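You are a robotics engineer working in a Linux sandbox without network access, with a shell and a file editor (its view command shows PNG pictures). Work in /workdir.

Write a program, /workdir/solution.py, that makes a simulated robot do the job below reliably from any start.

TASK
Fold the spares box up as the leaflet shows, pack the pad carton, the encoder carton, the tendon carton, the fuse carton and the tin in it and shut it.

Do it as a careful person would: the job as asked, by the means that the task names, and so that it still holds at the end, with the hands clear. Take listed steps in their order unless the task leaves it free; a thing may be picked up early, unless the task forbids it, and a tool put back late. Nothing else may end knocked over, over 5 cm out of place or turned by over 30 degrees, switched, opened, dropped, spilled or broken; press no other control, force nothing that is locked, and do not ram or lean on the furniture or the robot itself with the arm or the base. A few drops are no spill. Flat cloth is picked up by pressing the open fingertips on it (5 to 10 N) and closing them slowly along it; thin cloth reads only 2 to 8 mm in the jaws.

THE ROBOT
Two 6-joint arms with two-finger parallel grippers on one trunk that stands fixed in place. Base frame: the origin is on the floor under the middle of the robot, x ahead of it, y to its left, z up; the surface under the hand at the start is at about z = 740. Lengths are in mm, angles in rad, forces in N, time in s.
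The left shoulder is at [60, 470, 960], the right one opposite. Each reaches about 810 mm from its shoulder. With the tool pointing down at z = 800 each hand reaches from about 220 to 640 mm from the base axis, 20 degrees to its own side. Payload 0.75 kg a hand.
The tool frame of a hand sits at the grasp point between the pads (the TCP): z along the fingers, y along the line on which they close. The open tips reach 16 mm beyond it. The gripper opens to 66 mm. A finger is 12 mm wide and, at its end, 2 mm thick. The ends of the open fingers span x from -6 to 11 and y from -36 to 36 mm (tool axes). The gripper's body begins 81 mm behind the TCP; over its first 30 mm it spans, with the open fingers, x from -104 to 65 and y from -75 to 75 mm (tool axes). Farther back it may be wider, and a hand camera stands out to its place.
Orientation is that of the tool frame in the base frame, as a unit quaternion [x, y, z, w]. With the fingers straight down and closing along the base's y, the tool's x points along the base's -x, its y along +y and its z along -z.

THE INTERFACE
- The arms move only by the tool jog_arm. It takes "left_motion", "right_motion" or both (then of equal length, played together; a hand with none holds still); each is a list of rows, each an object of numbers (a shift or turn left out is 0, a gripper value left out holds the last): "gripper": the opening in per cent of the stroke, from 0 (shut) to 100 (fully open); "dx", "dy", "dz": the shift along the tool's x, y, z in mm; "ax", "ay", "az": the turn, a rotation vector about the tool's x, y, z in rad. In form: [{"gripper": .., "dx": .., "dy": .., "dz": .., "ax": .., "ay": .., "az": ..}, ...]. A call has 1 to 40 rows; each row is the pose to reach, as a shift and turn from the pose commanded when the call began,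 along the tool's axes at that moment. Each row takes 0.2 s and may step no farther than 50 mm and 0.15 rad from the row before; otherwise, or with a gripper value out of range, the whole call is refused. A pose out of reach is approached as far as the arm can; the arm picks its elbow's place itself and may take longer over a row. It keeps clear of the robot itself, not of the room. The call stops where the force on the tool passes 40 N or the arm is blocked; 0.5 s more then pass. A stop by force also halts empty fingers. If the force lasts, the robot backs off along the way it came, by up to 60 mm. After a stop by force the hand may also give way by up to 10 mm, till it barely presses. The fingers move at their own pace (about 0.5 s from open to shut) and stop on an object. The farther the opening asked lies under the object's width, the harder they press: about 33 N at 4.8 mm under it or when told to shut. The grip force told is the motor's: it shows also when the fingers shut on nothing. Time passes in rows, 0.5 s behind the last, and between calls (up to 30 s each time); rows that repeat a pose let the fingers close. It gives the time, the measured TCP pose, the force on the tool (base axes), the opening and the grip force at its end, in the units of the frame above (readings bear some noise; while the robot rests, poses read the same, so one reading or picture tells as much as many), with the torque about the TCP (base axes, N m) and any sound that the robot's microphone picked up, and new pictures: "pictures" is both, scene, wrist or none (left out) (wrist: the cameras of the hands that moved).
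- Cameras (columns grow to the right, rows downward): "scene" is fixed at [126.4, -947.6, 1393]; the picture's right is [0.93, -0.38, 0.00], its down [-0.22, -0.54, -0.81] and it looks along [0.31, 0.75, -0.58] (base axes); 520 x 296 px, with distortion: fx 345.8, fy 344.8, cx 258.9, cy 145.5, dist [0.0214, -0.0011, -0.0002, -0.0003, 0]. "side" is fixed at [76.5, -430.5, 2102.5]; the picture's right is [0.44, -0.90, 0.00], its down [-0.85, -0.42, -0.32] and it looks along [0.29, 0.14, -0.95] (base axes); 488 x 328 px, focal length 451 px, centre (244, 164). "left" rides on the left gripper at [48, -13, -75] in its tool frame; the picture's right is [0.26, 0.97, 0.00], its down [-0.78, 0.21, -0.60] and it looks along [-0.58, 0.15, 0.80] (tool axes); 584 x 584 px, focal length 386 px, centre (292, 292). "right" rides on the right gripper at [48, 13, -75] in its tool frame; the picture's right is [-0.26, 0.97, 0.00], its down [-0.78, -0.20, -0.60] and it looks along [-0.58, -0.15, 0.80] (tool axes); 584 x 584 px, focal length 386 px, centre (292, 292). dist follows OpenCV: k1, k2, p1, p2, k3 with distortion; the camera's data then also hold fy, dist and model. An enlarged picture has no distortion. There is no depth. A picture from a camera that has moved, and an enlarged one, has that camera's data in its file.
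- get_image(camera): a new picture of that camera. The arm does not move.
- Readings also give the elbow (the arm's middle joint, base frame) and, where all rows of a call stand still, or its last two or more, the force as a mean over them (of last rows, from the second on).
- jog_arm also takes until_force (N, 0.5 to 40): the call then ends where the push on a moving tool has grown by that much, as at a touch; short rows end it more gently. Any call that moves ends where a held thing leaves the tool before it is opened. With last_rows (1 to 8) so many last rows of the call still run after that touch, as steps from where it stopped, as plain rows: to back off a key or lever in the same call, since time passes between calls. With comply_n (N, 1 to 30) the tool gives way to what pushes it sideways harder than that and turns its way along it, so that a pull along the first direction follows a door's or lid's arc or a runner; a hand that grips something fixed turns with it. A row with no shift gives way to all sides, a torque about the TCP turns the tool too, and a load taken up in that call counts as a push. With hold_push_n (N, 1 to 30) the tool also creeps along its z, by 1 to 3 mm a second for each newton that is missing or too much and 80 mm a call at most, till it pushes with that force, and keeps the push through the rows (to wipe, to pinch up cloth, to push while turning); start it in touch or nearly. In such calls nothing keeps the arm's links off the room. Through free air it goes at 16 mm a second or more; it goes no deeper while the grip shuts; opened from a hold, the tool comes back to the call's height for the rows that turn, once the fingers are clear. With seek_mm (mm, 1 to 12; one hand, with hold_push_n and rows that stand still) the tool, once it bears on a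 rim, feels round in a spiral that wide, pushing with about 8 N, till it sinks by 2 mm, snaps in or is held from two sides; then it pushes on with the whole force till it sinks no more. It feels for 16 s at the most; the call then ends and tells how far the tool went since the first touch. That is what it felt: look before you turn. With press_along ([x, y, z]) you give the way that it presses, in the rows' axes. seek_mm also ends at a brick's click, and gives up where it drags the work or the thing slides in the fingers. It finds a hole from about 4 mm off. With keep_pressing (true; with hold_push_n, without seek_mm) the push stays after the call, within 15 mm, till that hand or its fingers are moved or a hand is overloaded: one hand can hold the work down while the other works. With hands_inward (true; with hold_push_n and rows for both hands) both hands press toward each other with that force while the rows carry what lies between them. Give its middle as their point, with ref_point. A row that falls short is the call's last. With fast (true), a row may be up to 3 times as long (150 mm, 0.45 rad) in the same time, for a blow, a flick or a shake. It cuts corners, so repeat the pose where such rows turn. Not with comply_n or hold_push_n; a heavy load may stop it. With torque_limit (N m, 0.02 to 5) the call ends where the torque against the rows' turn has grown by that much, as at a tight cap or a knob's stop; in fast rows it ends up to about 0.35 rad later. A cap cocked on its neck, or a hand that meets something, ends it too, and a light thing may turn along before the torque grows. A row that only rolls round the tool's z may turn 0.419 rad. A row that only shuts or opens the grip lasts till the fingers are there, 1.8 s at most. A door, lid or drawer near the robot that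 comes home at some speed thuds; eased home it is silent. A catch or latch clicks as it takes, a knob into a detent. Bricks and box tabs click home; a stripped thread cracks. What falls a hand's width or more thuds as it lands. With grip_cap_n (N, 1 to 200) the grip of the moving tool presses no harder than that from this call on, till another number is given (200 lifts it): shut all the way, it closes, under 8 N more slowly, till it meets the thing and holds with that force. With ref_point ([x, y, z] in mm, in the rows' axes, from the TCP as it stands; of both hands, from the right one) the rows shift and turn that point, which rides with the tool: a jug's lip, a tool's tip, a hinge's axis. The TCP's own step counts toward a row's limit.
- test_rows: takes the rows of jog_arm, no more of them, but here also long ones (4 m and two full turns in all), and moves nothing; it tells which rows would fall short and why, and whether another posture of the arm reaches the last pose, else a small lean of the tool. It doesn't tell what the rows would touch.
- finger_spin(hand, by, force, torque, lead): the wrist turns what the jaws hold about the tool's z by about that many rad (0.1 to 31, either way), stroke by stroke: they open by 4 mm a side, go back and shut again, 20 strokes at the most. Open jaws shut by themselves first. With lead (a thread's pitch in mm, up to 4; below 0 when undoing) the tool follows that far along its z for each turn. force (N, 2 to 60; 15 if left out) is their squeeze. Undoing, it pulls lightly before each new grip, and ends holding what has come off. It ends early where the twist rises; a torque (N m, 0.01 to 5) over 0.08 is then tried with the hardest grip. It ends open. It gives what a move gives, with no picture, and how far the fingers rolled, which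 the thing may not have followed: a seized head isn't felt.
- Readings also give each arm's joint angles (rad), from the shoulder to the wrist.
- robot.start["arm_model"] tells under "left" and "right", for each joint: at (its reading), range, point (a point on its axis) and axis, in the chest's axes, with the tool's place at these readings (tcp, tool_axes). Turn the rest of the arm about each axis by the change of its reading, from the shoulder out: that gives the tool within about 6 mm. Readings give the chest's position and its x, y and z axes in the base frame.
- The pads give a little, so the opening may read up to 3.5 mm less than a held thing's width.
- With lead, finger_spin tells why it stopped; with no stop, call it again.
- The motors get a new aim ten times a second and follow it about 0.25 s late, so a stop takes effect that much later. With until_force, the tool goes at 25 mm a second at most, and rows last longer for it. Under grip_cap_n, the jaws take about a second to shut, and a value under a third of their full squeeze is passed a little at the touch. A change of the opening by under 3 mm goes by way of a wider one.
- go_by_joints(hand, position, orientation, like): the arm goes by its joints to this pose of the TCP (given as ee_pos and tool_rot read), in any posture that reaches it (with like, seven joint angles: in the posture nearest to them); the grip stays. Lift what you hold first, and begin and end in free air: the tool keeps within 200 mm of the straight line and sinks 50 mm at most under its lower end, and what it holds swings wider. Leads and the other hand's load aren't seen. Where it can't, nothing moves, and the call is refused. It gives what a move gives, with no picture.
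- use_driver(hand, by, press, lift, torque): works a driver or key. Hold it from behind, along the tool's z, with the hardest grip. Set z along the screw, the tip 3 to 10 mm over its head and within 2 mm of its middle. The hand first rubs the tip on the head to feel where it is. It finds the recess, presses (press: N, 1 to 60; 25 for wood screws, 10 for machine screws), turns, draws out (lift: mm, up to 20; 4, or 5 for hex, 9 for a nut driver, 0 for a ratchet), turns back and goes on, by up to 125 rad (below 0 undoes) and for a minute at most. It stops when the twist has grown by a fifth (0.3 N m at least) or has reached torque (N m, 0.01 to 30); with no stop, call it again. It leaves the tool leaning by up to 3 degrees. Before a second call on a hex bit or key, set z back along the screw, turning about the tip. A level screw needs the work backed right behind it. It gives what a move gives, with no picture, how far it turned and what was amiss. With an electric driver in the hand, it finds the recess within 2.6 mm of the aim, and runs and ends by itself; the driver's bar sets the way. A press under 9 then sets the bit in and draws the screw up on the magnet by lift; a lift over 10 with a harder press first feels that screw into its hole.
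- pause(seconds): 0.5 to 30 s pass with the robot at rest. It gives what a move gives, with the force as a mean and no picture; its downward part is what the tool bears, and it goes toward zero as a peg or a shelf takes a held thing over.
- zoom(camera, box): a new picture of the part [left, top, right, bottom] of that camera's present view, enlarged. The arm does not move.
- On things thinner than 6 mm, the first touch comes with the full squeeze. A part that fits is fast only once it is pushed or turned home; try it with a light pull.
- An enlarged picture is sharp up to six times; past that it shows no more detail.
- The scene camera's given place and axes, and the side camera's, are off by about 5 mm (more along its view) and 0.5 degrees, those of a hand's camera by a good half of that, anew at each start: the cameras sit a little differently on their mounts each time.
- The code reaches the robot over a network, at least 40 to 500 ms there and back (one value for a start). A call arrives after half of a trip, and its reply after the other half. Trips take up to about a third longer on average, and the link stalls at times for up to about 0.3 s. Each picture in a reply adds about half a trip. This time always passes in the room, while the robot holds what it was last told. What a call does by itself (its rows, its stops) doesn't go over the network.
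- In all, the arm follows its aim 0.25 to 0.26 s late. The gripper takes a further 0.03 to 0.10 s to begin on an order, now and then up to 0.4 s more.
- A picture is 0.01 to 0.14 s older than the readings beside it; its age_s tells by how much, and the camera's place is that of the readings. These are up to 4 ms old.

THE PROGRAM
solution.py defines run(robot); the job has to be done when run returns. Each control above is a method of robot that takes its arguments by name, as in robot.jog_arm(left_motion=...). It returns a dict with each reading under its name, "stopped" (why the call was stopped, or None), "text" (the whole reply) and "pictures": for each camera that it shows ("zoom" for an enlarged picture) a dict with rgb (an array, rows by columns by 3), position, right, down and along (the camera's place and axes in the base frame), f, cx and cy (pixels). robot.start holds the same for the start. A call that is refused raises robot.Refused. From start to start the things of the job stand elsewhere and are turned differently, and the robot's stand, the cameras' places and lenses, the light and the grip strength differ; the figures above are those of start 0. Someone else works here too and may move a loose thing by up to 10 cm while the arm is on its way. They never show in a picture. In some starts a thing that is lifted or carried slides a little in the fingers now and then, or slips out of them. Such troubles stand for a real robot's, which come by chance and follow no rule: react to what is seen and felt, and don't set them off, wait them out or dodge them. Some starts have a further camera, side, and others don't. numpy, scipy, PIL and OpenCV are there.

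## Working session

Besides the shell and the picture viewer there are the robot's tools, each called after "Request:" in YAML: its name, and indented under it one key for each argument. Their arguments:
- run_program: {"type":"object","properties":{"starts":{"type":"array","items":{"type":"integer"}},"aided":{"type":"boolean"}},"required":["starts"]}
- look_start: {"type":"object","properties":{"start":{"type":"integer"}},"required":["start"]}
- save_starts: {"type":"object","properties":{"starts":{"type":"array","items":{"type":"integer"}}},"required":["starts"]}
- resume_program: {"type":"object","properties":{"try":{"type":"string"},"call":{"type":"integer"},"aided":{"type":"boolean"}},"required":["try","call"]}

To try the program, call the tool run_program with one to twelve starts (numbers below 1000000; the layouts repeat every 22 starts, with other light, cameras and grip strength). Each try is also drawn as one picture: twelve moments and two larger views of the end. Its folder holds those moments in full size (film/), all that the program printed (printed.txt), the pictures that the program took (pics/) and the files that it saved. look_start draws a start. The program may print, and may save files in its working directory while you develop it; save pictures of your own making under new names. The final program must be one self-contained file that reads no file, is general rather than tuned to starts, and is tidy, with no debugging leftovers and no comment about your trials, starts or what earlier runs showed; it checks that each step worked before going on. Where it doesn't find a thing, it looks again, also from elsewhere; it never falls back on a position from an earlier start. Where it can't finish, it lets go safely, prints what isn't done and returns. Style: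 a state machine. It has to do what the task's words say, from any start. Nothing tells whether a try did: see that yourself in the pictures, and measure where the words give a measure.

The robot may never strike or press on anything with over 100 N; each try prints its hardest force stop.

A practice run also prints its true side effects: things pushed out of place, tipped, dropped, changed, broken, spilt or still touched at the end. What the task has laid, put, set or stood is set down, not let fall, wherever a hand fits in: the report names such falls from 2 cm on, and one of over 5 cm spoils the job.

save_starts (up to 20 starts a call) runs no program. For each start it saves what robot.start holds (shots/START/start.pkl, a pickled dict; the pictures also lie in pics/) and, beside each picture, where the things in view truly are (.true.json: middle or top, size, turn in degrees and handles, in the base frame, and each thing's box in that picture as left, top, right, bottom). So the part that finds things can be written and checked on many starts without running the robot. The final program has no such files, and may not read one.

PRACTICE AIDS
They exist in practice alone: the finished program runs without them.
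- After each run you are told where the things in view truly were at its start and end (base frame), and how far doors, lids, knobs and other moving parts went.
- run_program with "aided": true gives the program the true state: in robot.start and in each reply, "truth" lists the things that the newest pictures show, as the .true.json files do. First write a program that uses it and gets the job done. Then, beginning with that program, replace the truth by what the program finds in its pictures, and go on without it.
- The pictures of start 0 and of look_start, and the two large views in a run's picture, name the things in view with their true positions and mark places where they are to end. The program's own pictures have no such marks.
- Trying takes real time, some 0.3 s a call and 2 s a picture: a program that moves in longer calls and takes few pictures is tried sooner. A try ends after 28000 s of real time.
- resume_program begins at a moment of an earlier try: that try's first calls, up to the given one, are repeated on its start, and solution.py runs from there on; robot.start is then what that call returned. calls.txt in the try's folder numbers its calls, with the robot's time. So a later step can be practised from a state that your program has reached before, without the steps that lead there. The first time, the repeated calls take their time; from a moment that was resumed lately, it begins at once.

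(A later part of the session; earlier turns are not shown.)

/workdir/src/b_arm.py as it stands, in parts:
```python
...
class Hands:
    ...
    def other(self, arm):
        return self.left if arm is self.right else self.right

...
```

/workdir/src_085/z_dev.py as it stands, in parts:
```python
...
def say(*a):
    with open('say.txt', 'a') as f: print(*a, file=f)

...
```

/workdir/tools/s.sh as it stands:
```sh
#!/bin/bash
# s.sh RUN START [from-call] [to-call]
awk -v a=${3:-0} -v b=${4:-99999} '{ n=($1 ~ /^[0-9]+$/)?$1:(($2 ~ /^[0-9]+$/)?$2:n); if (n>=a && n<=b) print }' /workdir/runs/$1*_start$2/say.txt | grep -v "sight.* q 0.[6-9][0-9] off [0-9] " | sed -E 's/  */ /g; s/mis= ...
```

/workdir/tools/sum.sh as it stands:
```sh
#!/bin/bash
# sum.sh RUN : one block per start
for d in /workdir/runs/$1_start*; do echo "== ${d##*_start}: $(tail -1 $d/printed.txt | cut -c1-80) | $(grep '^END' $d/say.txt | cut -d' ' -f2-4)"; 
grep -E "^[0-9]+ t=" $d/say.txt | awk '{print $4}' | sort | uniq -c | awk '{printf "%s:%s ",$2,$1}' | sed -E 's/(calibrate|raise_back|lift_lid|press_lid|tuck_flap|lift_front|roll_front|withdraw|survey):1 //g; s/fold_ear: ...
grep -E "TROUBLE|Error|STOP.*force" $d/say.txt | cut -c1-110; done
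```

```bash
cd /workdir; tools/sum.sh 086
```

```text
== 100: The box is folded, packed and shut. | 718 None t=1457
hold:3 overfold:4 slide:4 stand:3 survey:2 tip_up:15 transfer:9 tuck_flap:2 withdraw:2 
  TROUBLE 688 tuck_flap the box does not look as it should
== 106: The box is folded, packed and shut. | 853 None t=1512
hold:4 overfold:5 press_lid:2 roll_front:2 slide:4 stand:3 survey:6 tip_up:13 transfer:10 tuck_flap:2 withdraw:5 
  STOP 478 stopped in row 2 (right hand): the force on the tool passed its limit at 40 N (the reading [[3.7, -
  TROUBLE 478 tip_up stopped in row 2 (right hand): the force on the tool passed its limit at 40 N (the readin
  STOP 529 stopped in row 10 (right hand): the force on the tool passed its limit at 40 N (the readin [[1.7, -
  TROUBLE 529 overfold stopped in row 10 (right hand): the force on the tool passed its limit at 40 N (the rea
  STOP 550 stopped in row 6 (right hand): the force on the tool passed its limit at 40 N (the reading [[3.0, -
  TROUBLE 550 overfold stopped in row 6 (right hand): the force on the tool passed its limit at 40 N (the read
  TROUBLE 807 tuck_flap the box does not look as it should
== 80: The box is folded, packed and shut. | 706 None t=1253
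hold:3 overfold:4 slide:9 stand:2 tip_up:12 transfer:10 
== 87: Not done: the lid's wings and flap; the back wall; the packing; shutting the lid | 509 fold_lid_flaps t=1081
hold:3 overfold:2 slide:4 stand:3 tip_up:17 transfer:1 
== 88: The box is folded, packed and shut. | 737 None t=1352
hold:4 overfold:4 roll_front:2 slide:3 stand:3 tip_up:14 transfer:10 
== 89: The box is folded, packed and shut. | 732 None t=1280
hold:3 overfold:4 slide:6 stand:2 tip_up:13 transfer:9 
== 90: The box is folded, packed and shut. | 702 None t=1424
hold:3 overfold:4 search:2 slide:3 stand:3 survey:3 tip_up:15 transfer:11 withdraw:3 
  TROUBLE 514 transfer the pad carton is not where it was
  TROUBLE 534 transfer stopped in row 10 (left hand): the held thing left the tool; the commanded pose is now 
== 91: Not done: shutting the lid. | 847 shut t=1546
hold:3 overfold:4 press_lid:4 slide:3 stand:2 survey:4 tip_up:16 transfer:8 tuck_flap:6 
== 92: Not done: the side walls; the ears; the front wall; the lid's wings and flap; th | 210 fold_sides t=402
stand:2 survey:3 tip_up:9 transfer:2 withdraw:4 
  STOP 94 stopped in row 1 (right hand): the force on the tool passed its limit at 40 N (the reading [[1.0, -1
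  TROUBLE 94 tip_up stopped in row 1 (right hand): the force on the tool passed its limit at 40 N (the reading
  TROUBLE 135 stand the right hand has not got the card
  TROUBLE 174 stand the right hand has not got the card
== 93: The box is folded, packed and shut. | 674 None t=1271
hold:3 overfold:4 slide:7 stand:2 tip_up:11 transfer:10 
== 98: The box is folded, packed and shut. | 940 None t=1977
hold:6 overfold:4 roll_front:4 slide:6 stand:2 survey:2 tip_up:13 transfer:10 withdraw:2 
  TROUBLE 141 slide out of reach
== 99: The box is folded, packed and shut. | 711 None t=1289
hold:3 overfold:4 slide:4 stand:3 survey:3 tip_up:15 transfer:8 withdraw:3 
  STOP 161 stopped in row 1 (right hand): the force on the tool passed its limit at 40 N (the reading [[1.8, -
  TROUBLE 161 tip_up stopped in row 1 (right hand): the force on the tool passed its limit at 40 N (the readin
  STOP 179 stopped in row 3 (right hand): the force on the tool passed its limit at 40 N (the reading [[2.6, -
  TROUBLE 179 tip_up stopped in row 3 (right hand): the force on the tool passed its limit at 40 N (the readin
```

```bash
cd /workdir; W=170 tools/s.sh 086 87 345 520 | grep -vE "^ [0-9]+ [lr] " | sed -E 's/front=.*(w[+-]=)/\1/; s/front=90 rim=78[^ ]* inner=102[^ ]* s\+=89 s-=89//' | head -80
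```

```text
 349 heard: click, click
 355 look l box [355.4 -37.9 2.1] err [-0.6 0.1 0.1] front=89 rim=78 inner=102 s+=89 s-=89
355 t=754 lid_flaps slide [385. -42. -0.]
 stance r s- 0 0 1
 358 look r box [356.2 -38.4 1.9] err [0.2 -0.4 -0.1] 
 366 look r box [385.7 -40.1 -1.3] err [-1.3 -0.1 -0.3] front=90 rim=78 inner=102 s+=89 s-=91(89)
366 t=776 lid_flaps tip_up [('wing', -1)]
 stance r w- -215 0 44
 368 look r mis=[64] box [386.3 -39.3 -1.2] err [-0.7 0.7 -0.2] front=90 rim=78 inner=102 s+=89 s-=90
 379 look r box [384.3 -39.8 -1.6] err [0.3 1.2 -0.6] front=90 rim=78 inner=102 s+=89 s-=90
379 t=804 lid_flaps tip_up [('wing', -1)]
 stance r w- -215 0 44
 381 look r box [383.7 -39.8 -1.5] err [-0.3 1.2 -0.5] front=90 rim=78 inner=102 s+=89 s-=90
 392 look r box [381.4 -39.3 -1.3] err [-0.6 0.7 -0.3] front=90 rim=78 inner=102 s+=89 s-=90
392 t=833 lid_flaps tip_up [('wing', -1)]
 stance r w- -215 0 44
 394 look r box [381.7 -39.7 -1.3] err [-0.3 0.3 -0.3] front=90 rim=78 inner=102 s+=89 s-=90
 405 look r box [379.4 -39.6 -0.8] err [-0.6 0.4 0.2] front=90 rim=78 inner=102 s+=89 s-=90
405 t=862 lid_flaps tip_up [('wing', -1)]
 stance r w- -215 0 44
 407 look r box [379.9 -39.4 -0.8] err [-0.1 0.6 0.2] front=90 rim=78 inner=102 s+=89 s-=90
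 417 look r box [377.4 -40.5 -0.8] err [-0.6 0.5 0.2] w-=-3(0)
417 t=888 lid_flaps tip_up [('wing', -1)]
 stance r w- -215 0 44
 419 look r mis=[72] box [377.7 -39.9 -0.9] err [-0.3 1.1 0.1] front=90 rim=78 inner=102 s+=89 s-=90
 428 look r box [375.9 -40.1 -0.9] err [-1.1 0.9 0.1] w-=4(0)
428 t=914 lid_flaps tip_up [('wing', -1)]
 stance r w- -215 0 44
 430 look r box [376.6 -40.7 -0.8] err [-0.4 0.3 0.2] w-=3(0)
 440 look r box [373.4 -41.3 -1.1] err [-0.6 0.7 -0.1] front=90 rim=78 inner=102 s+=89 s-=90
440 t=940 lid_flaps tip_up [('wing', -1)]
 stance r w- -215 0 44
 442 look r box [374.2 -41.7 -1.1] err [0.2 0.3 -0.1] front=90 rim=78 inner=102 s+=89 s-=90
 451 look r box [372.3 -41.2 -0.9] err [-0.7 0.8 0.1] w-=2
451 t=966 lid_flaps slide [385. -42. -0.]
 stance r s- 0 0 1
 453 look r box [372.6 -41.6 -0.7] err [-0.4 0.4 0.3] front=90 rim=78 inner=102 s+=89 s-=90
 461 look r box [385.9 -37.3 -1.2] err [-1.1 0.7 -0.2] front=90 rim=78 inner=102 s+=89 s-=91(89)
461 t=980 lid_flaps tip_up [('wing', -1)]
 stance r w- -215 0 44
 463 look r mis=[47] box [386.4 -36.9 -1.2] err [-0.6 1.1 -0.2] w-=2
 474 look r box [389.1 -34.2 -0.8] err [-0.9 0.8 0.2] w-=23
474 t=1007 lid_flaps tip_up [('wing', -1)]
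 stance r w- -225 0 44
 476 look r box [389.7 -35. -0.8] err [-0.3 -0. 0.2] w-=23
 486 look r box [396.6 -30.7 3.] err [-0.4 0.3 0.] w-=54
486 t=1034 lid_flaps stand ('wing', -1) 120
 stance r w- -235 0 120
 488 look r mis=[20] box [397. -30.9 3.] err [0. 0.1 0.] w-=55
 498 look r box [399.7 -29.6 3.] err [-0.3 1.4 -0.] w-=68
498 t=1060 lid_flaps slide [385. -42. -0.]
 stance r s- 0 0 1
 500 look r box [399.5 -30.2 3.2] err [-0.5 0.8 0.2] w-=68
 508 look r box [384.5 -37. -0.7] err [-0.5 -0. 0.3] w-=68
508 t=1076 lid_flaps withdraw
END 509 lid_flaps t=1081 real=1537 cpu=56 box [384.5 -37. -0.7] err [-0.5 -0. 0.3] w-=68
```

```bash
cd /workdir; W=170 tools/s.sh 086 92 20 220 | head -90
```

```text
 20 look l box [493.8 -32.6 7.2] err [1.8 4.4 0.2] 
 22 look l mis=[46] box [492.7 -31.5 7.3] err [0.7 5.5 0.3] 
 24 look l box [493.6 -32.3 7.2] err [1.6 4.7 0.2] 
 26 look l box [493.7 -32.3 7.2] err [1.7 4.7 0.2] 
 29 look l box [493.6 -32.3 7.2] err [1.6 4.7 0.2] 
 31 look l box [493.5 -32.2 7.2] err [1.5 4.8 0.2] 
 spot pad 0.64 [300. 32.] [297, 30]
 spot enc 0.59 [363. 306.] [364, 302]
 spot ten 0.76 [441. 223.] [441, 218]
 spot fus 0.75 [581. 279.] [581, 275]
 spot tin 0.28 [579. 164.] [582, 161]
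32 t=77 sides transfer l pad carton lean 0 [465. 310. 0.1] False
47 t=98 sides transfer l tin lean 20 [555. 355. 0.] False
59 t=113 sides tip_up [('side', -1), ('side', 1)]
 stance r s- -36 3 26
 62 look r box [492.7 -32. 7.3] err [0.7 5. 0.3] 
 73 look r box [492.3 -33.4 7.5] err [0.3 3.6 0.5] s-=11
73 t=139 sides tip_up [('side', -1)]
 stance r s- -36 3 26
 75 look r box [492.4 -32.6 7.5] err [0.4 4.4 0.5] s-=11
 84 look r box [492.4 -33.1 7.3] err [1.4 3.9 0.3] s-=18
84 t=160 sides tip_up [('side', -1)]
 stance r s- -36 3 26
 86 look r box [491.6 -32.8 7.5] err [0.6 4.2 0.5] s-=18
 STOP 94 stopped in row 1 (right hand): the force on the tool passed its limit at 40 N (the reading [[1, -1.4, 0.2], [-1.5, -0.5, 1.8]]
 TROUBLE 94 tip_up stopped in row 1 (right hand): the force on the tool passed its limit at 40 N (the readings are from after the stop); the commanded pose is now the mea
94 t=178 sides withdraw
99 t=187 sides survey
 105 look srl mis=[707, 0, 0] box [493.8 -31.8 7.3] err [1.8 5.2 0.3] s-=24
105 t=196 sides tip_up [('side', -1)]
 stance r s- -36 0 23
 108 look r box [493.9 -33.1 7.4] err [1.9 3.9 0.4] s-=24
 117 look r box [495. -32.7 7.1] err [1. 4.3 0.1] s-=27
117 t=220 sides tip_up [('side', -1)]
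 stance r s- -36 0 23
 119 look r box [495.6 -32.3 7.1] err [1.6 4.7 0.1] s-=27
 129 look r box [498.6 -31.9 6.6] err [0.6 4.1 0.6] s-=30
129 t=241 sides stand ('side', -1) 135
 stance r s- -18 0 105
 130 r free at [-97.9 -18.2 81.4] d [1.6 -0.2 1.4] w=65.7/66 g=0.1 | s-=31 [498, -36]
 131 look r box [499.1 -31.8 6.7] err [1.1 4.2 0.7] s-=30
 132 r free at [-91. -16.1 17.2] d [0.6 1.9 3.2] w=65.7/66 g=0.1 | s-=17 [504, -37, 744] 2
 133 r free at [-91.4 -17.1 14.] d [0.2 0.9 -0.] w=65.8/66 g=0 | s-=16 [505, -39, 748] 4
 134 r free at [-90.2 -16.9 6.4] d [1.3 1.1 2.4] w=66/66 g=0 | s-=12 back=3 [506, -39, 755] 9
 135 r at [-79.6 -18.7 29.2] d [1.8 -0.7 -0.6] w=0.1/0 g=16.4 | s-=23 [514, -39]
 TROUBLE 135 stand the right hand has not got the card
135 t=251 sides withdraw
138 t=258 sides survey
 144 look srl mis=[549, 0, 0] box [515.7 -33.9 5.1] err [1.7 5.1 0.1] s-=23
144 t=266 sides tip_up [('side', -1)]
 stance r s- -36 0 20
 147 look r box [515.7 -34.1 5.1] err [1.7 4.9 0.1] s-=23
 157 look r box [514.4 -35.2 5.2] err [0.4 4.8 0.2] s-=29
157 t=291 sides tip_up [('side', -1)]
 stance r s- -36 0 20
 159 look r box [515. -35.1 5.2] err [1. 4.9 0.2] s-=30
 168 look r box [516.2 -35.7 4.9] err [1.2 4.3 -0.1] s-=31
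168 t=312 sides stand ('side', -1) 135
 stance r s- -36 0 105
 169 r free at [-99.8 -35.4 80.2] d [-0.4 0.6 0.2] w=66.2/66 g=0.1 | s-=31 [515, -40]
 170 look r box [516.5 -35.9 5.] err [1.5 4.1 -0.] s-=31
 171 r free at [-90.1 -36.7 16.6] d [1.4 -0.7 2.6] w=66.2/66 g=0.1 | s-=18 [522, -40, 746] 3
 172 r free at [-89.5 -35.7 14.2] d [2. 0.3 0.2] w=66.1/66 g=0.1 | s-=17 [524, -40, 748] 5
 173 r free at [-90.8 -36.2 5.7] d [0.7 -0.2 1.7] w=66.2/66 g=0 | s-=10 [523, -40, 752] 8
 174 r at [-80.1 -37.1 29.3] d [1.3 -1.1 -0.2] w=0/0 g=15.1 | s-=19 [528, -38]
 TROUBLE 174 stand the right hand has not got the card
174 t=323 sides withdraw
177 t=330 sides survey
 183 look srl mis=[457, 0, 0] box [529.4 -33.4 5.2] err [1.4 4.6 0.2] s-=18
183 t=341 sides tip_up [('side', -1)]
 stance r s- -52 0 20
 186 look r box [529.7 -33. 5.2] err [1.7 5. 0.2] s-=18
 198 look r box [528.1 -34.5 5.1] err [1.1 4.5 0.1] s-=25
198 t=372 sides tip_up [('side', -1)]
 stance r s- -52 0 20
 200 look r box [528.7 -33.8 5.1] err [1.7 5.2 0.1] s-=25
 209 look r box [531.3 -34.4 4.9] err [1.3 4.6 -0.1] s-=26
209 t=395 sides withdraw
END 210 sides t=402 real=518 cpu=36 box [531.3 -34.4 4.9] err [1.3 4.6 -0.1] s-=26
```

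```bash
cd /workdir; for p in "92 86 95" "99 153 162" "99 173 180" "106 470 479" "106 523 530" "106 544 551"; do set -- $p; echo "== $1"; awk -v a=$2 -v b=$3 '$1+0>=a && $1+0<=b' runs/086_start$1/calls.txt | cut -c1-60 | paste -sd'|' | sed -E 's/ +/ /g'; done; W=200 tools/s.sh 086 106 455 560 | grep -vE "look" | sed -E 's/front=.*s-=[0-9]+//' | head -50
```

```text
== 92
86 164.6 s get_image|87 166.3 s jog_arm|88 167.3 s jog_arm|89 168.2 s jog_arm|90 169.8 s jog_arm|91 171.1 s jog_arm|92 173.4 s jog_arm|93 177.3 s jog_arm|94 178.1 s jog_arm|95 179.0 s go_by_joints
== 99
153 267.6 s jog_arm|154 270.2 s jog_arm|155 271.6 s jog_arm|156 274.1 s jog_arm|157 274.2 s get_image|158 277.6 s jog_arm|159 277.7 s get_image|160 279.2 s jog_arm|161 280.6 s jog_arm|162 281.4 s go_by_joints
== 99
173 312.2 s jog_arm|174 312.3 s get_image|175 313.9 s jog_arm|176 315.3 s jog_arm|177 316.1 s jog_arm|178 317.7 s jog_arm|179 318.8 s jog_arm|180 319.6 s go_by_joints
== 106
470 838.5 s jog_arm|471 838.6 s get_image|472 840.2 s jog_arm|473 841.0 s jog_arm|474 841.8 s jog_arm|475 842.6 s jog_arm|476 844.2 s jog_arm|477 845.4 s jog_arm|478 846.3 s jog_arm|479 847.1 s go_by_joints
== 106
523 929.4 s get_image|524 930.2 s get_image|525 933.1 s jog_arm|526 933.2 s get_image|527 935.4 s jog_arm|528 943.0 s jog_arm|529 945.6 s jog_arm|530 946.4 s go_by_joints
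== 106
544 971.9 s get_image|545 972.7 s get_image|546 979.4 s jog_arm|547 979.5 s get_image|548 981.6 s jog_arm|549 989.2 s jog_arm|550 991.0 s jog_arm|551 991.8 s go_by_joints
 455 l at [21.4 85.8 27.6] d [1.4 0.6 1.] w=65.6/66 g=0 | s+=89 s-=89 inner=98.9 rim=80.2 front=89.5 [375, -38]
 456 l free at [22. 94.1 118.2] d [2. -1.1 1.6] w=65.6/66 g=0 | s+=89 s-=89 inner=98.9 rim=80.2 front=89.5 [375, -38]
458 t=817 lid_flaps slide [387. -42. -0.]
 stance r s- 0 0 1
 459 l free at [-10.4 440.4 223.5] d [0.2 -1.4 3.5] w=65.6/66 g=0 | rim=80.2 front=89.5 [375, -38]
 460 r free at [-57.2 1.6 79.5] d [-0.7 1.6 -0.5] w=65.7/66 g=0.1 | s+=89 s-=89 inner=98.9 rim=80.2 front=89.5 [375, -38]
 462 r free at [-58.7 -0.3 39.7] d [1.1 -0.3 -1.2] w=65.7/66 g=0.1 | s+=89 s-=89 inner=98.9 rim=80.2 front=89.5 [375, -38]
 463 r free at [-59.9 0.6 29.] d [-0.1 0.6 -1.9] w=65.7/66 g=0.1 | s+=89 s-=89 inner=98.9 rim=80.2 front=89.5 [375, -38]
 464 r at [-83.1 -0. 29.9] d [-1.7 -0. -1.7] w=1.8/0 g=29.6 | s-=89 inner=98.9 rim=80.2 front=89.5 [377, -38]
 465 r at [-69.9 -0.5 31.8] d [1.1 -1.2 0.2] w=1.8/0 g=29.3 | s-=89 inner=98.9 rim=80.2 front=89.5 [389, -44, 742] 1
 466 r at [-79.7 -0.6 31.6] d [1.7 -0.6 -0.] w=55.5/55 g=0 | s-=89 inner=98.9 rim=80.2 front=89.5 [390, -44]
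 467 r free at [-80.7 0.9 94.2] d [0.7 0.9 0.6] w=55.5/55 g=0 | s+=89 s-=89 inner=98.9 rim=80.2 front=89.5 [390, -44]
469 t=836 lid_flaps tip_up [('wing', -1)]
 stance r w- -215 0 44
 STOP 478 stopped in row 2 (right hand): the force on the tool passed its limit at 40 N (the reading [[3.7, -0.7, 2], [-1.3, -0.8, -0.6]]
 TROUBLE 478 tip_up stopped in row 2 (right hand): the force on the tool passed its limit at 40 N (the readings are from after the stop); the commanded pose is now the measured one
478 t=846 lid_flaps withdraw
483 t=854 lid_flaps survey
493 t=877 lid_flaps tip_up [('wing', -1)]
 stance r w- -215 0 44
508 t=904 lid_flaps tip_up [('wing', -1)]
 stance r w- -225 0 44
524 t=929 lid_flaps overfold ('wing', -1) 162
 stance r w- -235 0 
 525 r free at [-70.6 -234.7 83.2] d [2.2 0.3 -0.5] w=65.8/66 g=0.1 | s+=89 s-=89 w-=58 [391, -42]
 527 r free at [-73.2 -235.1 13.3] d [-0.4 -0.1 -0.4] w=65.8/66 g=0 | s+=89 s-=89 w-=58 [391, -42]
 528 r at [-53.6 -234.6 6.5] d [-6.2 0.4 0.1] w=16.5/16 g=2.9 | s+=89 s-=89 w-=152 [390, -42]
 STOP 529 stopped in row 10 (right hand): the force on the tool passed its limit at 40 N (the readin [[1.7, -0.7, 0.4], [-8.1, -4.3, 0.9]]
 529 r at [-65.5 -233.4 10.4] d [0. 0. 0.] w=52.7/66 g=0 | s+=89 s-=89 w-=85 [397, -40]
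 TROUBLE 529 overfold stopped in row 10 (right hand): the force on the tool passed its limit at 40 N (the readings are from after the stop); the commanded pose is now the measured one
529 t=946 lid_flaps withdraw
534 t=954 lid_flaps survey
545 t=971 lid_flaps overfold ('wing', -1) 162
 stance r w- -235 0 
 546 r free at [-64.8 -235.5 101.] d [1.4 -0.5 1.] w=65.7/66 g=0.1 | s+=89 s-=89 w-=85 [398, -40]
 548 r free at [-67.4 -235.4 30.6] d [-1.2 -0.4 0.6] w=65.7/66 g=0 | s+=89 s-=89 w-=85 [398, -40]
 549 r at [-54.1 -236.3 6.2] d [-7.8 -1.3 -0.2] w=17.9/19 g=0.1 | s+=89 s-=89 w-=160 [396, -40]
 STOP 550 stopped in row 6 (right hand): the force on the tool passed its limit at 40 N (the reading [[3, -1.1, 1.8], [-2.2, -0.1, 1]]
 550 r at [-57.1 -234.7 15.4] d [0. 0. 0.] w=41.2/66 g=0.2 | s+=89 s-=89 w-=105 [402, -38]
 TROUBLE 550 overfold stopped in row 6 (right hand): the force on the tool passed its limit at 40 N (the readings are from after the stop); the commanded pose is now the measured one
550 t=991 lid_flaps withdraw
555 t=1001 lid_flaps survey
```

```bash
cd /workdir; cat tools/stat.py; python3 tools/stat.py 085 086 | cut -c1-400
```

```text
import re,glob,sys,collections
C=collections.defaultdict(list); T=collections.defaultdict(list)
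def ang(l,c):
    m=re.search(' '+re.escape(c)+r'=(-?\d+)',l); return int(m[1]) if m else 0
for run in sys.argv[1:]:
  for f in glob.glob(f'/workdir/runs/{run}_start*/say.txt'):
    ops=re.split(r'\n(?=\d+ t=)',open(f).read())
    for o in ops:
        h=o.split('\n')[0].split(); m=re.search(r'stance (\w) (\S+) ',o); L=[l for l in o.split('\n') if ' look ' in l]
        if len(h)<4 or not m or not L: continue
        c=m[2]
        if h[3] in('stand','slide') and ang(L[0],c)<70: C[c[0]].append((ang(L[0],c),'not got' in o))
        if h[3]=='tip_up' and len(L)>1 and 'TROUB' not in o: T[c[0]].append((ang(L[0],c),ang(L[-1],c)))
for c,v in C.items(): print('clamp',c,*[f"{a}{'!'*b}" for a,b in sorted(v)])
for c,v in T.items():
    print('tip',c,'first',*sorted(b for a,b in v if a<4)); print('   again',*[f'{a}>{b}' for a,b in sorted(v) if a>=4])
clamp s 30! 31 31 31 31! 32 37 37 38 39 40 40 41 41 41 41 41 41 41 41! 41! 41! 42 42 42 42 42 42! 43 43 43 43 43 43 44 44 44 44 44 44 44 45 45 45 45 45 45 46 46 46 46 46 46 46 46 47 47 47 47 47 47 47 47 47 48 48 48 48 48 48 48 48 49 49 49 49 49 49 49 49 50 50 50 50 53 54 66 68 68 68 69 69
clamp w 31! 32 32! 34 35 35 36 36 36 38 38 51 55 55 56 57 57 57 57 58
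clamp f 30 31 31 31! 32 37
tip s first 0 0 0 0 0 10 11 11 14 15 18 18 19 20 21 21 22 22 22 22 22 22 22 23 23 23 23 23 24 24 24 24 24 25 25 25 25 25 25 25 25 25 25 25 25 25 26 26 26 27 27 28
   again 10>31 11>18 11>32 15>28 15>31 18>25 18>31 18>38 19>37 20>38 21>40 22>40 22>40 22>40 22>40 22>41 22>41 22>41 22>41 23>29 23>41 23>44 24>27 24>41 24>41 24>41 24>43 24>43 24>43 24>44 24>47 25>26 25>42 25>43 25>43 25>43 25>43 25>44 25>44 25>44 25>44 25>46 25>46 25>47 25>50 26>39 26>44 26>45 27>30 27>44 27>48 27>48 29>49 30>31
tip i first 9 9 10 11 12 12 12 12 12 13 13 13 14 14 14 14 15 15 15 15 16 17 18
   again 9>11 9>15 10>21 11>21 12>15 12>18 12>19 12>22 13>19 13>24 14>17 14>22 14>26 15>15 15>22 15>24 15>26 15>28 15>29 16>20 16>24 16>26 17>25 17>30 17>30 20>28
tip w first -3 0 0 0 0 0 0 0 0 0 0 0 0 0 0 0 0 0 0 2 2 2 3 4 4 4 5 5 6 7 7 7 7 8 9 12 23 27 27 27 27 28 28 28 28 28 29 29 29 29 30 30 30 30 30 31 31 31 32 32 34 50
   again 5>30 5>32 5>33 6>35 7>35 7>35 7>37 8>35 8>36 9>38 12>37 23>54 27>55 27>57 27>57 28>55 28>57 28>57 28>58 28>60 29>57 29>57 29>58 29>58 30>57 30>57 30>58 30>58 30>59 30>62 32>57 32>57 32>58 32>58 35>59 35>59 37>59 37>59
tip f first 27 27 27 27 28 29 29 30 30 30 30 31 31 31 32 32 32 32
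   again 26>59 27>56 27>58 27>59 28>58 28>60 28>61 29>55 30>58 30>60 31>56 31>57 32>61
```

```bash
cd /workdir; W=230 tools/s.sh 086 91 640 860 | sed -E 's/front=[0-9]+ rim=[0-9()]+ inner=[0-9()]+ //; s/ s\+=[0-9()]+//; s/ s-=[0-9()]+//' | grep -v stance | head -80; W=200 tools/s.sh 086 99 140 182 | head -30
```

```text
 655 look l box [390.2 -31. -1.2] err [-4.8 1. -0.2] back=90 lid=75 flap=95~22 w+=91 w-=90
 657 look l box [390.2 -30.9 -1.3] err [-4.8 0.1 -0.3] back=90 lid=75 flap=94 w+=91 w-=90
657 t=1208 shut tuck_flap
 660 look l box [390.3 -30.5 -1.3] err [-4.7 0.5 -0.3] back=84 lid=65 flap=60~6(57) w+=91 w-=90
 661 look l box [390.4 -30.2 -1.3] err [-4.6 0.8 -0.3] back=84 lid=65 flap=58 w+=91 w-=90
 663 look l box [389.9 -30. -1.2] err [-5.1 1. -0.2] back=84 lid=65 flap=58 w+=91 w-=90
 684 look l box [384.3 -29. -0.9] err [-4.7 2. 0.1] back=90 lid=86 flap=44~3 w+=91 w-=90
684 t=1242 shut tuck_flap
 687 look l box [384.7 -29.7 -0.8] err [-4.3 1.3 0.2] back=85 lid=66 flap=48(44) w+=91 w-=89
 689 look l box [383.9 -29.9 -0.7] err [-5.1 1.1 0.3] back=84 lid=66 flap=48(44) w+=91 w-=89
 705 look l box [389.1 -33.7 -0.5] err [-4.9 1.3 -0.5] back=90 lid=75 flap=95~22 w+=91 w-=89
 706 look l box [389.1 -33.6 -0.4] err [-4.9 1.4 -0.4] back=90 lid=75 flap=95~22 w+=91 w-=89
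 707 look l box [389.1 -33.6 -0.5] err [-4.9 1.4 -0.5] back=90 lid=75 flap=95~22 w+=91 w-=89
707 t=1273 shut tuck_flap
 710 look l box [389.4 -33.7 -0.5] err [-4.6 -0.7 -0.5] back=85(84) lid=64(66) flap=58 w+=91 w-=89
 712 look l box [388.9 -32.3 -0.4] err [-5.1 0.7 -0.4] back=85 lid=66 flap=58 w+=91 w-=89
 729 look l box [394.6 -36.2 0.1] err [-4.4 0.8 0.1] back=90 lid=74 flap=95~22(92) w+=91 w-=89
 730 look l box [394.5 -36.1 0.1] err [-4.5 0.9 0.1] back=90 lid=74 flap=95~22(92) w+=91 w-=89
 731 look l box [394.4 -36. 0.1] err [-4.6 1. 0.1] back=90 lid=74 flap=95~22(92) w+=91 w-=89
731 t=1306 shut tuck_flap
 734 look l box [393.8 -35.8 0.2] err [-3.2 -0.8 0.2] back=86(84) lid=64(66) flap=59 w+=91 w-=89
 736 look l box [392.9 -33.9 0.6] err [-4.1 1.1 0.6] back=85 lid=65 flap=59 w+=91 w-=89
 753 look l box [397.3 -38.4 1.] err [-4.7 0.6 -0.] back=90 lid=75 flap=95~22(93) w+=91 w-=89
 754 look l box [397.3 -38.3 1.] err [-4.7 0.7 -0.] back=90 lid=75 flap=95~22(93) w+=91 w-=89
 755 look l box [397.2 -38.2 1.] err [-4.8 0.8 -0.] back=90 lid=74 flap=95~22(93) w+=91 w-=89
755 t=1338 shut tuck_flap
 758 look l box [397.1 -37.7 1.] err [-3.9 -0.7 0.] back=84 lid=66 flap=58 w+=91 w-=89
 760 look l box [395.8 -36.5 1.2] err [-5.2 0.5 0.2] back=84 lid=66 flap=58 w+=91 w-=89
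 780 look l box [400.1 -40. 1.] err [-3.9 1. -0.] back=90 lid=81~3(74) flap=107~18(95) w+=91 w-=89
 781 look l box [400. -40. 1.] err [-4. 1. 0.] back=90 lid=81(74) flap=107~8(95) w+=91 w-=89
 782 look l box [399.9 -39.9 1.] err [-4.1 0.1 0.] back=90 lid=81(74) flap=108~7(95) w+=91 w-=89
782 t=1372 shut press_lid
788 t=1388 shut survey
 795 look srl mis=[25, 0, 0] box [400.4 -38.1 1.4] err [-4.6 1.9 0.4] back=85 lid=80 flap=91~6(89) w+=84~6 w-=81(89)
 797 look r box [400.4 -38.1 1.4] err [-4.6 1.9 0.4] back=85 lid=80 flap=91~6(89) w+=84~6 w-=81(89)
 799 look r box [400.5 -38.1 1.4] err [-4.5 1.9 0.4] back=85 lid=80 flap=90~5 w+=89 w-=81(89)
 800 look r box [400.5 -38.1 1.4] err [-4.5 1.9 0.4] back=86 lid=80 flap=89~4 w+=89 w-=81(89)
800 t=1413 shut press_lid
806 t=1432 shut survey
 813 look srl mis=[0, 0, 0] box [400.8 -38.5 1.7] err [-4.2 1.5 0.7] back=86 lid=80 flap=92~3(89) w+=77~5 w-=79(88)
 816 look r box [400.5 -38.5 1.6] err [-4.5 1.5 0.6] back=86 lid=80 flap=93~3(89) w+=80(89) w-=79(88)
816 t=1462 shut press_lid
822 t=1480 shut survey
 829 look srl mis=[0, 0, 0] box [401.1 -38.8 1.5] err [-3.9 1.2 -0.5] back=85 lid=80 flap=90 e+-=83 w+=83(89) e--=83 w-=82
829 t=1495 shut press_lid
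834 t=1512 shut survey
 841 look srl mis=[0, 0, 0] box [401. -38.5 1.5] err [-5. 2.5 -0.5] back=85 lid=80 flap=90~4 w+=81(89) e--=83~6 w-=79(88)
 844 look r box [401. -38.5 1.6] err [-5. 2.5 -0.4] back=85 lid=80 flap=92~4(89) w+=81(89) w-=79(88)
 846 look r box [401.1 -38.6 1.6] err [-4.9 2.4 -0.4] back=85 lid=80 flap=91 w+=81 w-=79(88)
846 t=1543 shut withdraw
END 847 shut t=1546 real=2065 cpu=93 box [401.1 -38.6 1.6] err [-4.9 2.4 -0.4] back=85 lid=80 flap=91 w+=81 w-=79(88)
 140 look r box [399.3 -44.1 -1.9] err [-4.7 -4.1 -0.9] s-=69
 141 r free at [-75.8 -1.2 30.3] d [-2.4 -1.2 0.5] w=65.9/66 g=0 | s-=69 [404, -40]
 142 r free at [-73.4 0.4 31.] d [-0. 0.4 1.2] w=65.9/66 g=0.1 | s-=69 [404, -40]
 143 r free at [-74.3 -1.2 19.4] d [-0.9 -1.2 -0.4] w=65.9/66 g=0 | s-=69 [404, -40]
 144 r at [-80.4 1.3 25.1] d [1. 1.3 1.5] w=2.6/0 g=6.8 | s-=86 [405, -36, 746] 2
 145 r at [-122.2 -7. 21.5] d [-0.8 -0.9 -2.1] w=2.4/0 g=8.1 | s-=87 [363, -35, 744] 1
 146 r at [-82.5 -0.8 21.8] d [-1.1 -0.8 -1.8] w=54.9/55 g=0 | s-=69 [363, -35]
 147 r free at [-80.6 1.9 86.6] d [0.8 1.9 1.] w=54.9/55 g=0 | s-=69 [363, -35]
 149 look r box [358.7 -40.3 2.5] err [-4.3 -5.3 -0.5] s-=69
149 t=254 sides overfold ('side', -1) 148
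 stance r s- -18 0 
 150 r free at [-73.8 -16.5 84.] d [-1. 1.5 -0.3] w=65.9/66 g=0 | s-=69 [363, -35]
 151 look r box [358.7 -39.8 2.6] err [-4.3 -4.8 -0.4] s-=69
 152 r free at [-74.3 -18.9 13.1] d [-1.6 -0.9 -1.2] w=65.9/66 g=0.1 | s-=69 [363, -35]
 153 r at [-55.6 -19.1 9.8] d [-4.5 -1.1 0.9] w=26.9/25 g=3.1 | s-=140 e-+=-10 e--=-10 [361, -35]
 154 r at [-73.8 -18.9 8.3] d [-1.1 -0.9 -2.] w=66/66 g=0.1 | s-=80 [367, -34]
 155 r free at [-72. -16.7 84.7] d [0.7 1.3 0.4] w=66/66 g=0 | s-=80 [367, -34]
 157 look r box [362.7 -38. 2.4] err [-4.3 -4. -0.6] s-=80
157 t=274 sides tip_up [('side', 1)]
 stance r s+ -18 3 44
 159 look r box [363.8 -36.6 2.3] err [-3.2 -2.6 -0.7] s-=80
 STOP 161 stopped in row 1 (right hand): the force on the tool passed its limit at 40 N (the reading [[1.8, -0.1, -0.7], [-4.2, -2.7, 0.8]]
 TROUBLE 161 tip_up stopped in row 1 (right hand): the force on the tool passed its limit at 40 N (the readings are from after the stop); the commanded pose is now the measured one
161 t=281 sides withdraw
165 t=288 sides survey
 171 look srl mis=[1614, 0, 0] box [363.4 -38.4 2.3] err [-3.6 -4.4 -0.7] s-=80
171 t=301 sides tip_up [('side', 1)]
 stance r s+ -18 3 44
 174 look r box [363.6 -36.7 2.2] err [-3.4 -2.7 -0.8] s-=80
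 STOP 179 stopped in row 3 (right hand): the force on the tool passed its limit at 40 N (the reading [[2.6, -0.7, 2.2], [-15.8, -15.4, 1.9]]
```

```bash
cd /workdir; W=230 tools/s.sh 086 91 615 657 | sed -E 's/front=[0-9]+ rim=[0-9()]+ inner=[0-9()]+ //; s/ s\+=[0-9()]+//; s/ s-=[0-9()]+//' ; for s in 80 88 89 90 93 98 99 100 106; do grep -E "^[0-9]+ t=.*(tuck|press_lid)|look" runs/086_start$s/say.txt | awk '/tuck_flap/{f=1} /press_lid/{f=0} f' | grep look | sed -E 's/.*err (\[[^]]*\]).*(back=.*flap=[^ ]*).*/\1 \2/; s/ +/ /g' | uniq | head -4 | paste -sd'|' | cut -c1-260; done; python3 tools/rp.py 086 91 663 684 705
```

```text
 622 look l box [385.4 -31.9 -1.6] err [-3.6 1.1 0.4] back=22 flap=58 w+=91 w-=90
 contents pad 0.85 [-36.9 -39.] enc 0.81 [31.5 -53.1] ten 0.81 [-37. 35.] fus 0.96 [26.7 46.8] tin 0.83 [28. -1.2]
622 t=1151 shut lift_lid
 stance l front 0 0 
 624 look l box [385.4 -32.1 -1.6] err [-3.6 0.9 0.4] back=21 flap=58 w+=92 w-=90
 stance r back 0 3 
 627 look r box [386.1 -30.2 -1.6] err [-2.9 2.8 0.4] back=20 flap=57 w+=91 w-=90
 633 look l box [386.6 -28.9 -0.9] err [-4.4 1.1 0.1] back=89 lid=58 flap=58(56) w+=91 w-=90
633 t=1178 shut tuck_flap
 stance l front 0 0 
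 635 look l box [387.4 -28.8 -0.8] err [-3.6 1.2 0.2] back=90 lid=58 flap=58(56) w+=91 w-=90
 655 look l box [390.2 -31. -1.2] err [-4.8 1. -0.2] back=90 lid=75 flap=95~22 w+=91 w-=90
 657 look l box [390.2 -30.9 -1.3] err [-4.8 0.1 -0.3] back=90 lid=75 flap=94 w+=91 w-=90
657 t=1208 shut tuck_flap
 stance l front 0 0 
[ 2.4 1.2 -0.1] back=92(90) lid=52(54) flap=53(58)|[2.1 1.2 0.1] back=90(87) lid=81(84) flap=95~22(92)|[ 2.6 0.5 -0.1] back=90(87) lid=82(84) flap=111~4(92)|[ 3. -0.7 -0.2] back=89(87) lid=82(84) flap=110~3
[-0.8 -1.2 -0.3] back=91 lid=56 flap=54|[-1.1 -0.6 -0.9] back=88 lid=86 flap=95~22(91)|[-0.6 -1.1 -1. ] back=88 lid=87 flap=104~18(91)|[-0.4 -1.2 -1. ] back=88 lid=87 flap=110~14(91)
[-5.8 -4.4 -0.4] back=90 lid=54 flap=55|[-4.8 -4.1 0.2] back=88 lid=85 flap=95~22(92)|[-4.7 -4.1 0.1] back=88 lid=86 flap=98~7(92)|[-4.8 -4.1 0.1] back=88 lid=86 flap=98~7(92)
[ 0.6 3.6 -0. ] back=91 lid=56 flap=57(58)|[ 2. 3.3 -0.2] back=88 lid=87 flap=95~22(91)|[ 2. 3.2 -0.1] back=88 lid=87 flap=95~22(91)|[ 1.9 3.8 -0. ] back=88 lid=87 flap=102~6
[0.6 2.3 0.4] back=90 lid=55 flap=56|[2.2 1.8 0.3] back=88 lid=87 flap=95~22(93)|[2.2 1.6 0.4] back=88 lid=88 flap=95~22(93)|[2.1 1.6 0.4] back=88 lid=88 flap=95~22(93)
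[-3.4 0.7 0.3] back=90 lid=55 flap=57|[-3.2 0.5 -0. ] back=89 lid=85 flap=105~9(93)|[-3.2 0.5 -0.1] back=89 lid=85 flap=106~6(92)|[-2.4 0.6 -0. ] back=89 lid=85 flap=106~5(92)
[-3.4 -5.9 -0.8] back=90 lid=54 flap=55|[-2.7 -4.8 -1. ] back=87 lid=86 flap=95~22(91)|[-2.7 -4.7 -1. ] back=87 lid=86 flap=95~22(91)
[ 4.6 -3.3 -0.3] back=89 lid=55 flap=58|[ 6.5 -3.4 -0.3] back=87 lid=88 flap=59|[ 6.5 -3.4 -0.2] back=87 lid=63~4(89) flap=60~6(90)| TROUBLE 688 tuck_flap the box does not look as it should
[-1. -2.2 -0. ] back=90 lid=55 flap=57|[-0.6 -2.6 -0.2] back=89 lid=87(89) flap=63|[-0.7 -2.6 -0.2] back=89 lid=67~3(90) flap=60~6(90)| TROUBLE 807 tuck_flap the box does not look as it should
663 0 [0] err [-5.1  1.  -0.2] rim=78~0.0(76) e+-=87~1.0(89) e--=86~1.0(89)
684 0 [0] err [-4.7  2.   0.1] rim=78~0.0(76) e+-=87~1.0(90) e--=86~1.0(90)
705 0 [0] err [-4.9  1.3 -0.5] rim=78~0.0(76) e+-=87~1.0(90) e--=86~1.0(90)
```

View /workdir/out/a.png

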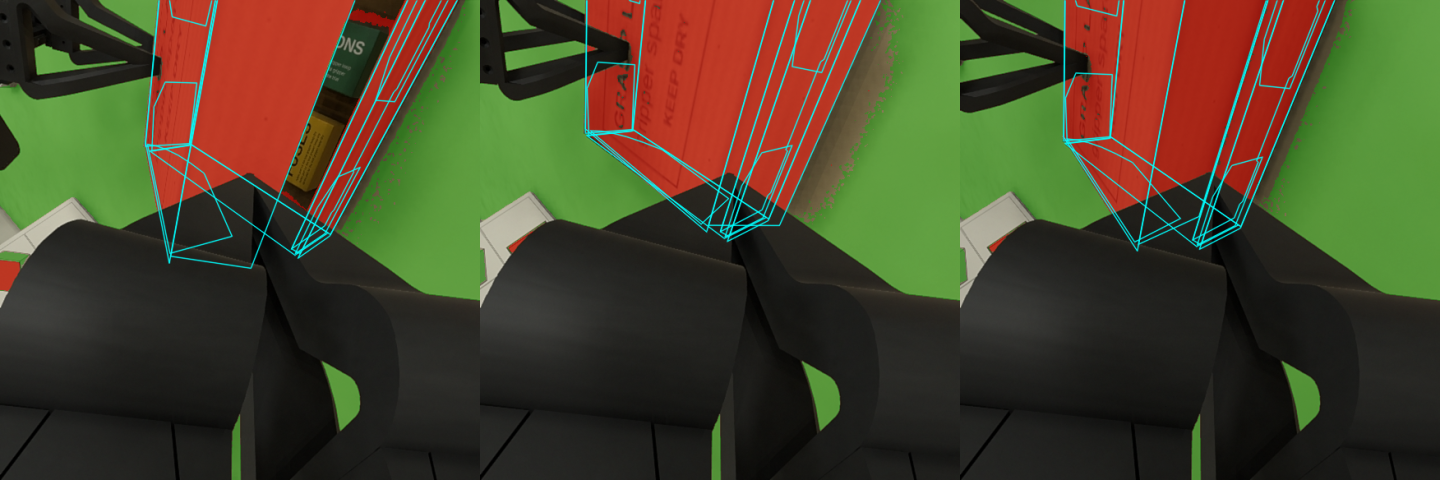

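```bash
cd /workdir; cat > tools/roll.sh <<'EOF'
#!/bin/bash
# roll.sh RUN START : compact trace of each roll_front
awk '/^[0-9]+ t=/{f=($4=="roll_front"); if(f)print "--",$1} f' runs/$1_start$2/say.txt | grep -vE "^ +F|stance|way| r (free)? ?(\[other[^]]*\])? *at" | sed -E 's/  */ /g; s/\[ /[/g; s/ \]/]/g; s/ e[+-][+-]=[0-9()~]+//g; s/\[other[^]]*\] //; s/mis=\[[0-9]+\] //; s/box \[[^]]*\] //; s/ at \[[-0-9.]+ / at [/; s/ g=[0-9.]+//; s/(front|rim|inner)=([-0-9]+)\.[0-9]/\1=\2/g; s/front=/f/; s/rim=/r/; s/inner=/i/; s/ \[[0-9]+, [-0-9]+(, [0-9]+)?\]//' | cut -c1-${W:-110}
EOF
chmod +x tools/roll.sh; tools/roll.sh 086 98 | grep -v " l free" | awk '/^--/{n++} n<=2' | head -70
```

```text
-- 343
343 t=805 fold_front roll_front
 345 look l err [-4.2 1.1 0.2] f44 r0(10) i32(23) s+=82 s-=79(76)
 347 l at [102.8 62.4] d [2.8 0. 0.1] w=65.9/66 | s+=82 s-=76 i29 r13 f78 [366.0, -44.0, 741.0] 0
 348 l at [96.9 58.4] d [2.5 0.6 -0.6] w=65.9/66 | s-=76 i35 r16 f79 [366.0, -44.0, 741.0] 0
 349 l at [90.7 54.5] d [1.9 1.6 0.1] w=65.9/66 | s-=76 i41 r19 f81 [366.0, -44.0, 741.0] 0
 350 l at [82.7 50.4] d [2. -0.9 2.] w=65.9/66 | s-=76 i44 r20 f85 [366.0, -44.0, 741.0] 0
 351 l at [77.3 47.1] d [1.4 0.3 2.4] w=58.2/57 | s-=76 i51 r22 f87 [366.0, -44.0, 741.0] 0
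 352 l at [70. 45.7] d [1.3 -2.7 4.9] w=49.4/49 | s-=77 i57 r23 f90 [366.0, -44.0, 741.0] 0
 353 l at [68.7 43.9] d [1.1 -4.2 6.4] w=44.7/44 | s-=78 i72 r16 f91 [366.0, -44.0, 741.0] 0
 354 l at [69.1 42.5] d [1.3 -4.2 7.6] w=40.9/40 | s-=80 i81 r15 f91 [366.0, -44.0, 741.0] 0
 355 l at [73.5 33.6] d [0.7 0.1 1.4] w=36.7/36 | s-=83 i102 r22 f90 [366.0, -44.0, 741.0] 0
 356 l at [73.8 31.8] d [0.2 0.1 0.9] w=34.7/34 | s-=83 i105 r23 f90 [366.0, -44.0, 741.0] 0
 STOP 360 stopped in row 2 (left hand): the held thing left the tool; the commanded pose is now the [[-1.8, 1.
 STOP 361 stopped (left hand): the held thing left the tool; the commanded pose is now the measured [[-3.0, 2.
 363 l at [79.6 20.1] d [-6. 5.2 -7.9] w=29.3/29 | s+=86 s-=86 i123 r22 f90 [363.0, -38.0, 742.0] 0
 STOP 364 stopped in row 2 (left hand): the held thing left the tool; the commanded pose is now the [[8.0, -10
 STOP 365 stopped (left hand): the held thing left the tool; the commanded pose is now the measured [[-2.5, 4.
 367 l at [82.6 14.6] d [-4.1 6.4 -11.] w=25.6/24 | s+=88 s-=88 i128 r27 f90 [366.0, -36.0, 755.0] 7
 368 l at [81.8 6.5] d [-4.7 0.9 -3.5] w=27.1/14 | s+=89 s-=89 i135 r14 f90 [367.0, -35.0, 747.0] 2
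 369 l at [83.7 6.] d [-0.8 0.8 -3.] w=26.6/7 | s+=89 s-=89 i134 r16 f90 [371.0, -33.0, 747.0] 2
 371 l at [84.2 6.2] d [-0.2 1.3 -2.8] w=25.9/12 | s+=89 s-=89 i134 r16 f90 [372.0, -33.0, 747.0] 3
 372 l at [84.6 6.3] d [-0. 1.7 -2.7] w=26.4/7 | s+=89 s-=89 i134 r16 f90 [372.0, -33.0, 747.0] 3
 379 l at [84.3 6.9] d [0.5 1.4 -2.1] w=26.5/12 | s+=89 s-=89 i134 r16 f90 [373.0, -33.0, 746.0] 1
 380 l at [84.4 6.9] d [0.6 1.5 -2.1] w=26.5/7 | s+=89 s-=89 i134 r16 f90 [373.0, -33.0, 746.0] 1
 385 l at [84.4 7.] d [0.8 1.6 -2.] w=26.5/12 | s+=89 s-=89 i134 r16 f90 [373.0, -33.0, 746.0] 1
 386 l at [83.8 7.1] d [0.5 0.9 -1.9] w=26.7/7 | s+=89 s-=89 i134 r16 f89 [373.0, -33.0, 746.0] 1
 392 l at [84.4 6.8] d [0.7 1.6 -2.2] w=27.0/12 | s+=89 s-=89 i134 r17 f89 [372.0, -32.0, 745.0] 1
 393 l at [84.5 6.8] d [0.9 1.6 -2.2] w=26.3/7 | s+=89 s-=89 i134 r17 f89 [372.0, -32.0, 745.0] 1
 400 l at [84.3 25.5] d [-1.9 -0.9 -1.1] w=65.5/66 | s+=83 s-=81 i80 r13 f51 [377.0, -44.0, 741.0] 0
 403 look l err [-3.3 -0.4 -0.3] f48(52) r30~3(13) i66~3(81) s+=83 s-=80
 405 look l err [-2.9 -0.3 -0.2] f49(52) r27(13) i69(81) s+=83 s-=80
-- 440
440 t=975 fold_front roll_front
 442 look l err [-2.1 -1.9 -0.3] f50(51) r27(13) i68(80) s+=84(82) s-=81
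 444 l at [80. 43.4] d [2.8 2. 0.2] w=53.7/53 | s-=81 i88 r14 f69 [361.0, -39.0, 741.0] 0
 445 l at [73.8 38.4] d [1.4 1.1 -0.6] w=44.9/46 | s-=82 i89 r14 f86 [361.0, -39.0, 741.0] 0
 446 l at [74. 35.5] d [0.4 0.8 -0.7] w=41.0/42 | s-=82 i98 r15 f87 [361.0, -39.0, 741.0] 0
 447 l at [72.9 32.8] d [-1. -0.4 -0.6] w=37.2/38 | s-=82 i103 r16 f90 [361.0, -40.0, 741.0] 0
 448 l at [74.4 31.5] d [-1.2 0.7 0.7] w=32.1/34 | s-=83 i110 r18 f89 [361.0, -40.0, 741.0] 0
 STOP 452 stopped in row 2 (left hand): the held thing left the tool; the commanded pose is now the [[4.3, -6.
 STOP 453 stopped (left hand): the held thing left the tool; the commanded pose is now the measured [[-4.1, 4.
 455 l at [73. 29.8] d [-2.6 -1.4 1.8] w=29.1/29 | s+=85 s-=85 i116 r21 f89 [361.0, -42.0, 741.0] 0
 456 l at [72.6 28.4] d [0. -3.6 2.8] w=23.0/24 | s+=86 s-=86 i119 r27 f89 [364.0, -44.0, 741.0] 0
 457 l at [82. 10.2] d [-1.9 1.2 0.2] w=17.8/14 | s+=87 s-=87 i125 r41 f90 [363.0, -38.0, 742.0] 0
 458 l at [83.7 8.1] d [-0.4 0.8 -0.9] w=8.8/7 | s+=88 s-=88 i121 r57 f90 [364.0, -41.0, 741.0] 0
 460 l at [83.6 7.8] d [-0.3 0.7 -1.2] w=12.3/12 | s+=88 s-=88 i119 r56 f90 [365.0, -39.0, 741.0] 0
 461 l at [83.8 7.7] d [-0.2 0.9 -1.3] w=8.5/7 | s+=88 s-=88 i120 r59 f90 [365.0, -41.0, 741.0] 0
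 468 l at [84.5 7.6] d [0.2 1.7 -1.4] w=11.9/12 | s+=88 s-=88 i117 r58 f90 [365.0, -39.0, 741.0] 0
 469 l at [84.7 7.6] d [0.4 1.9 -1.4] w=8.5/7 | s+=88 s-=88 i120 r59 f90 [365.0, -40.0, 742.0] 0
 479 l at [84.9 7.6] d [0.7 2. -1.4] w=12.0/12 | s+=88 s-=88 i118 r57 f90 [366.0, -38.0, 742.0] 0
 480 l at [85. 7.6] d [0.9 2.1 -1.4] w=8.9/7 | s+=88 s-=88 i120 r59 f90 [366.0, -40.0, 742.0] 0
 488 l at [84.4 7.7] d [0.8 1.5 -1.3] w=12.2/12 | s+=88 s-=88 i117 r57 f90 [366.0, -39.0, 741.0] 0
 489 l at [84.5 7.7] d [0.9 1.7 -1.3] w=8.6/7 | s+=88 s-=88 i120 r59 f90 [366.0, -40.0, 742.0] 0
 499 l at [85.4 25.6] d [-0.8 0.3 -1.] w=65.7/66 | s+=83 s-=82 i78 r33 f52 [364.0, -39.0, 741.0] 0
 502 look l err [-2. -0.5 -0.] f50(52) r37(33) i68(79) s+=84 s-=81
```

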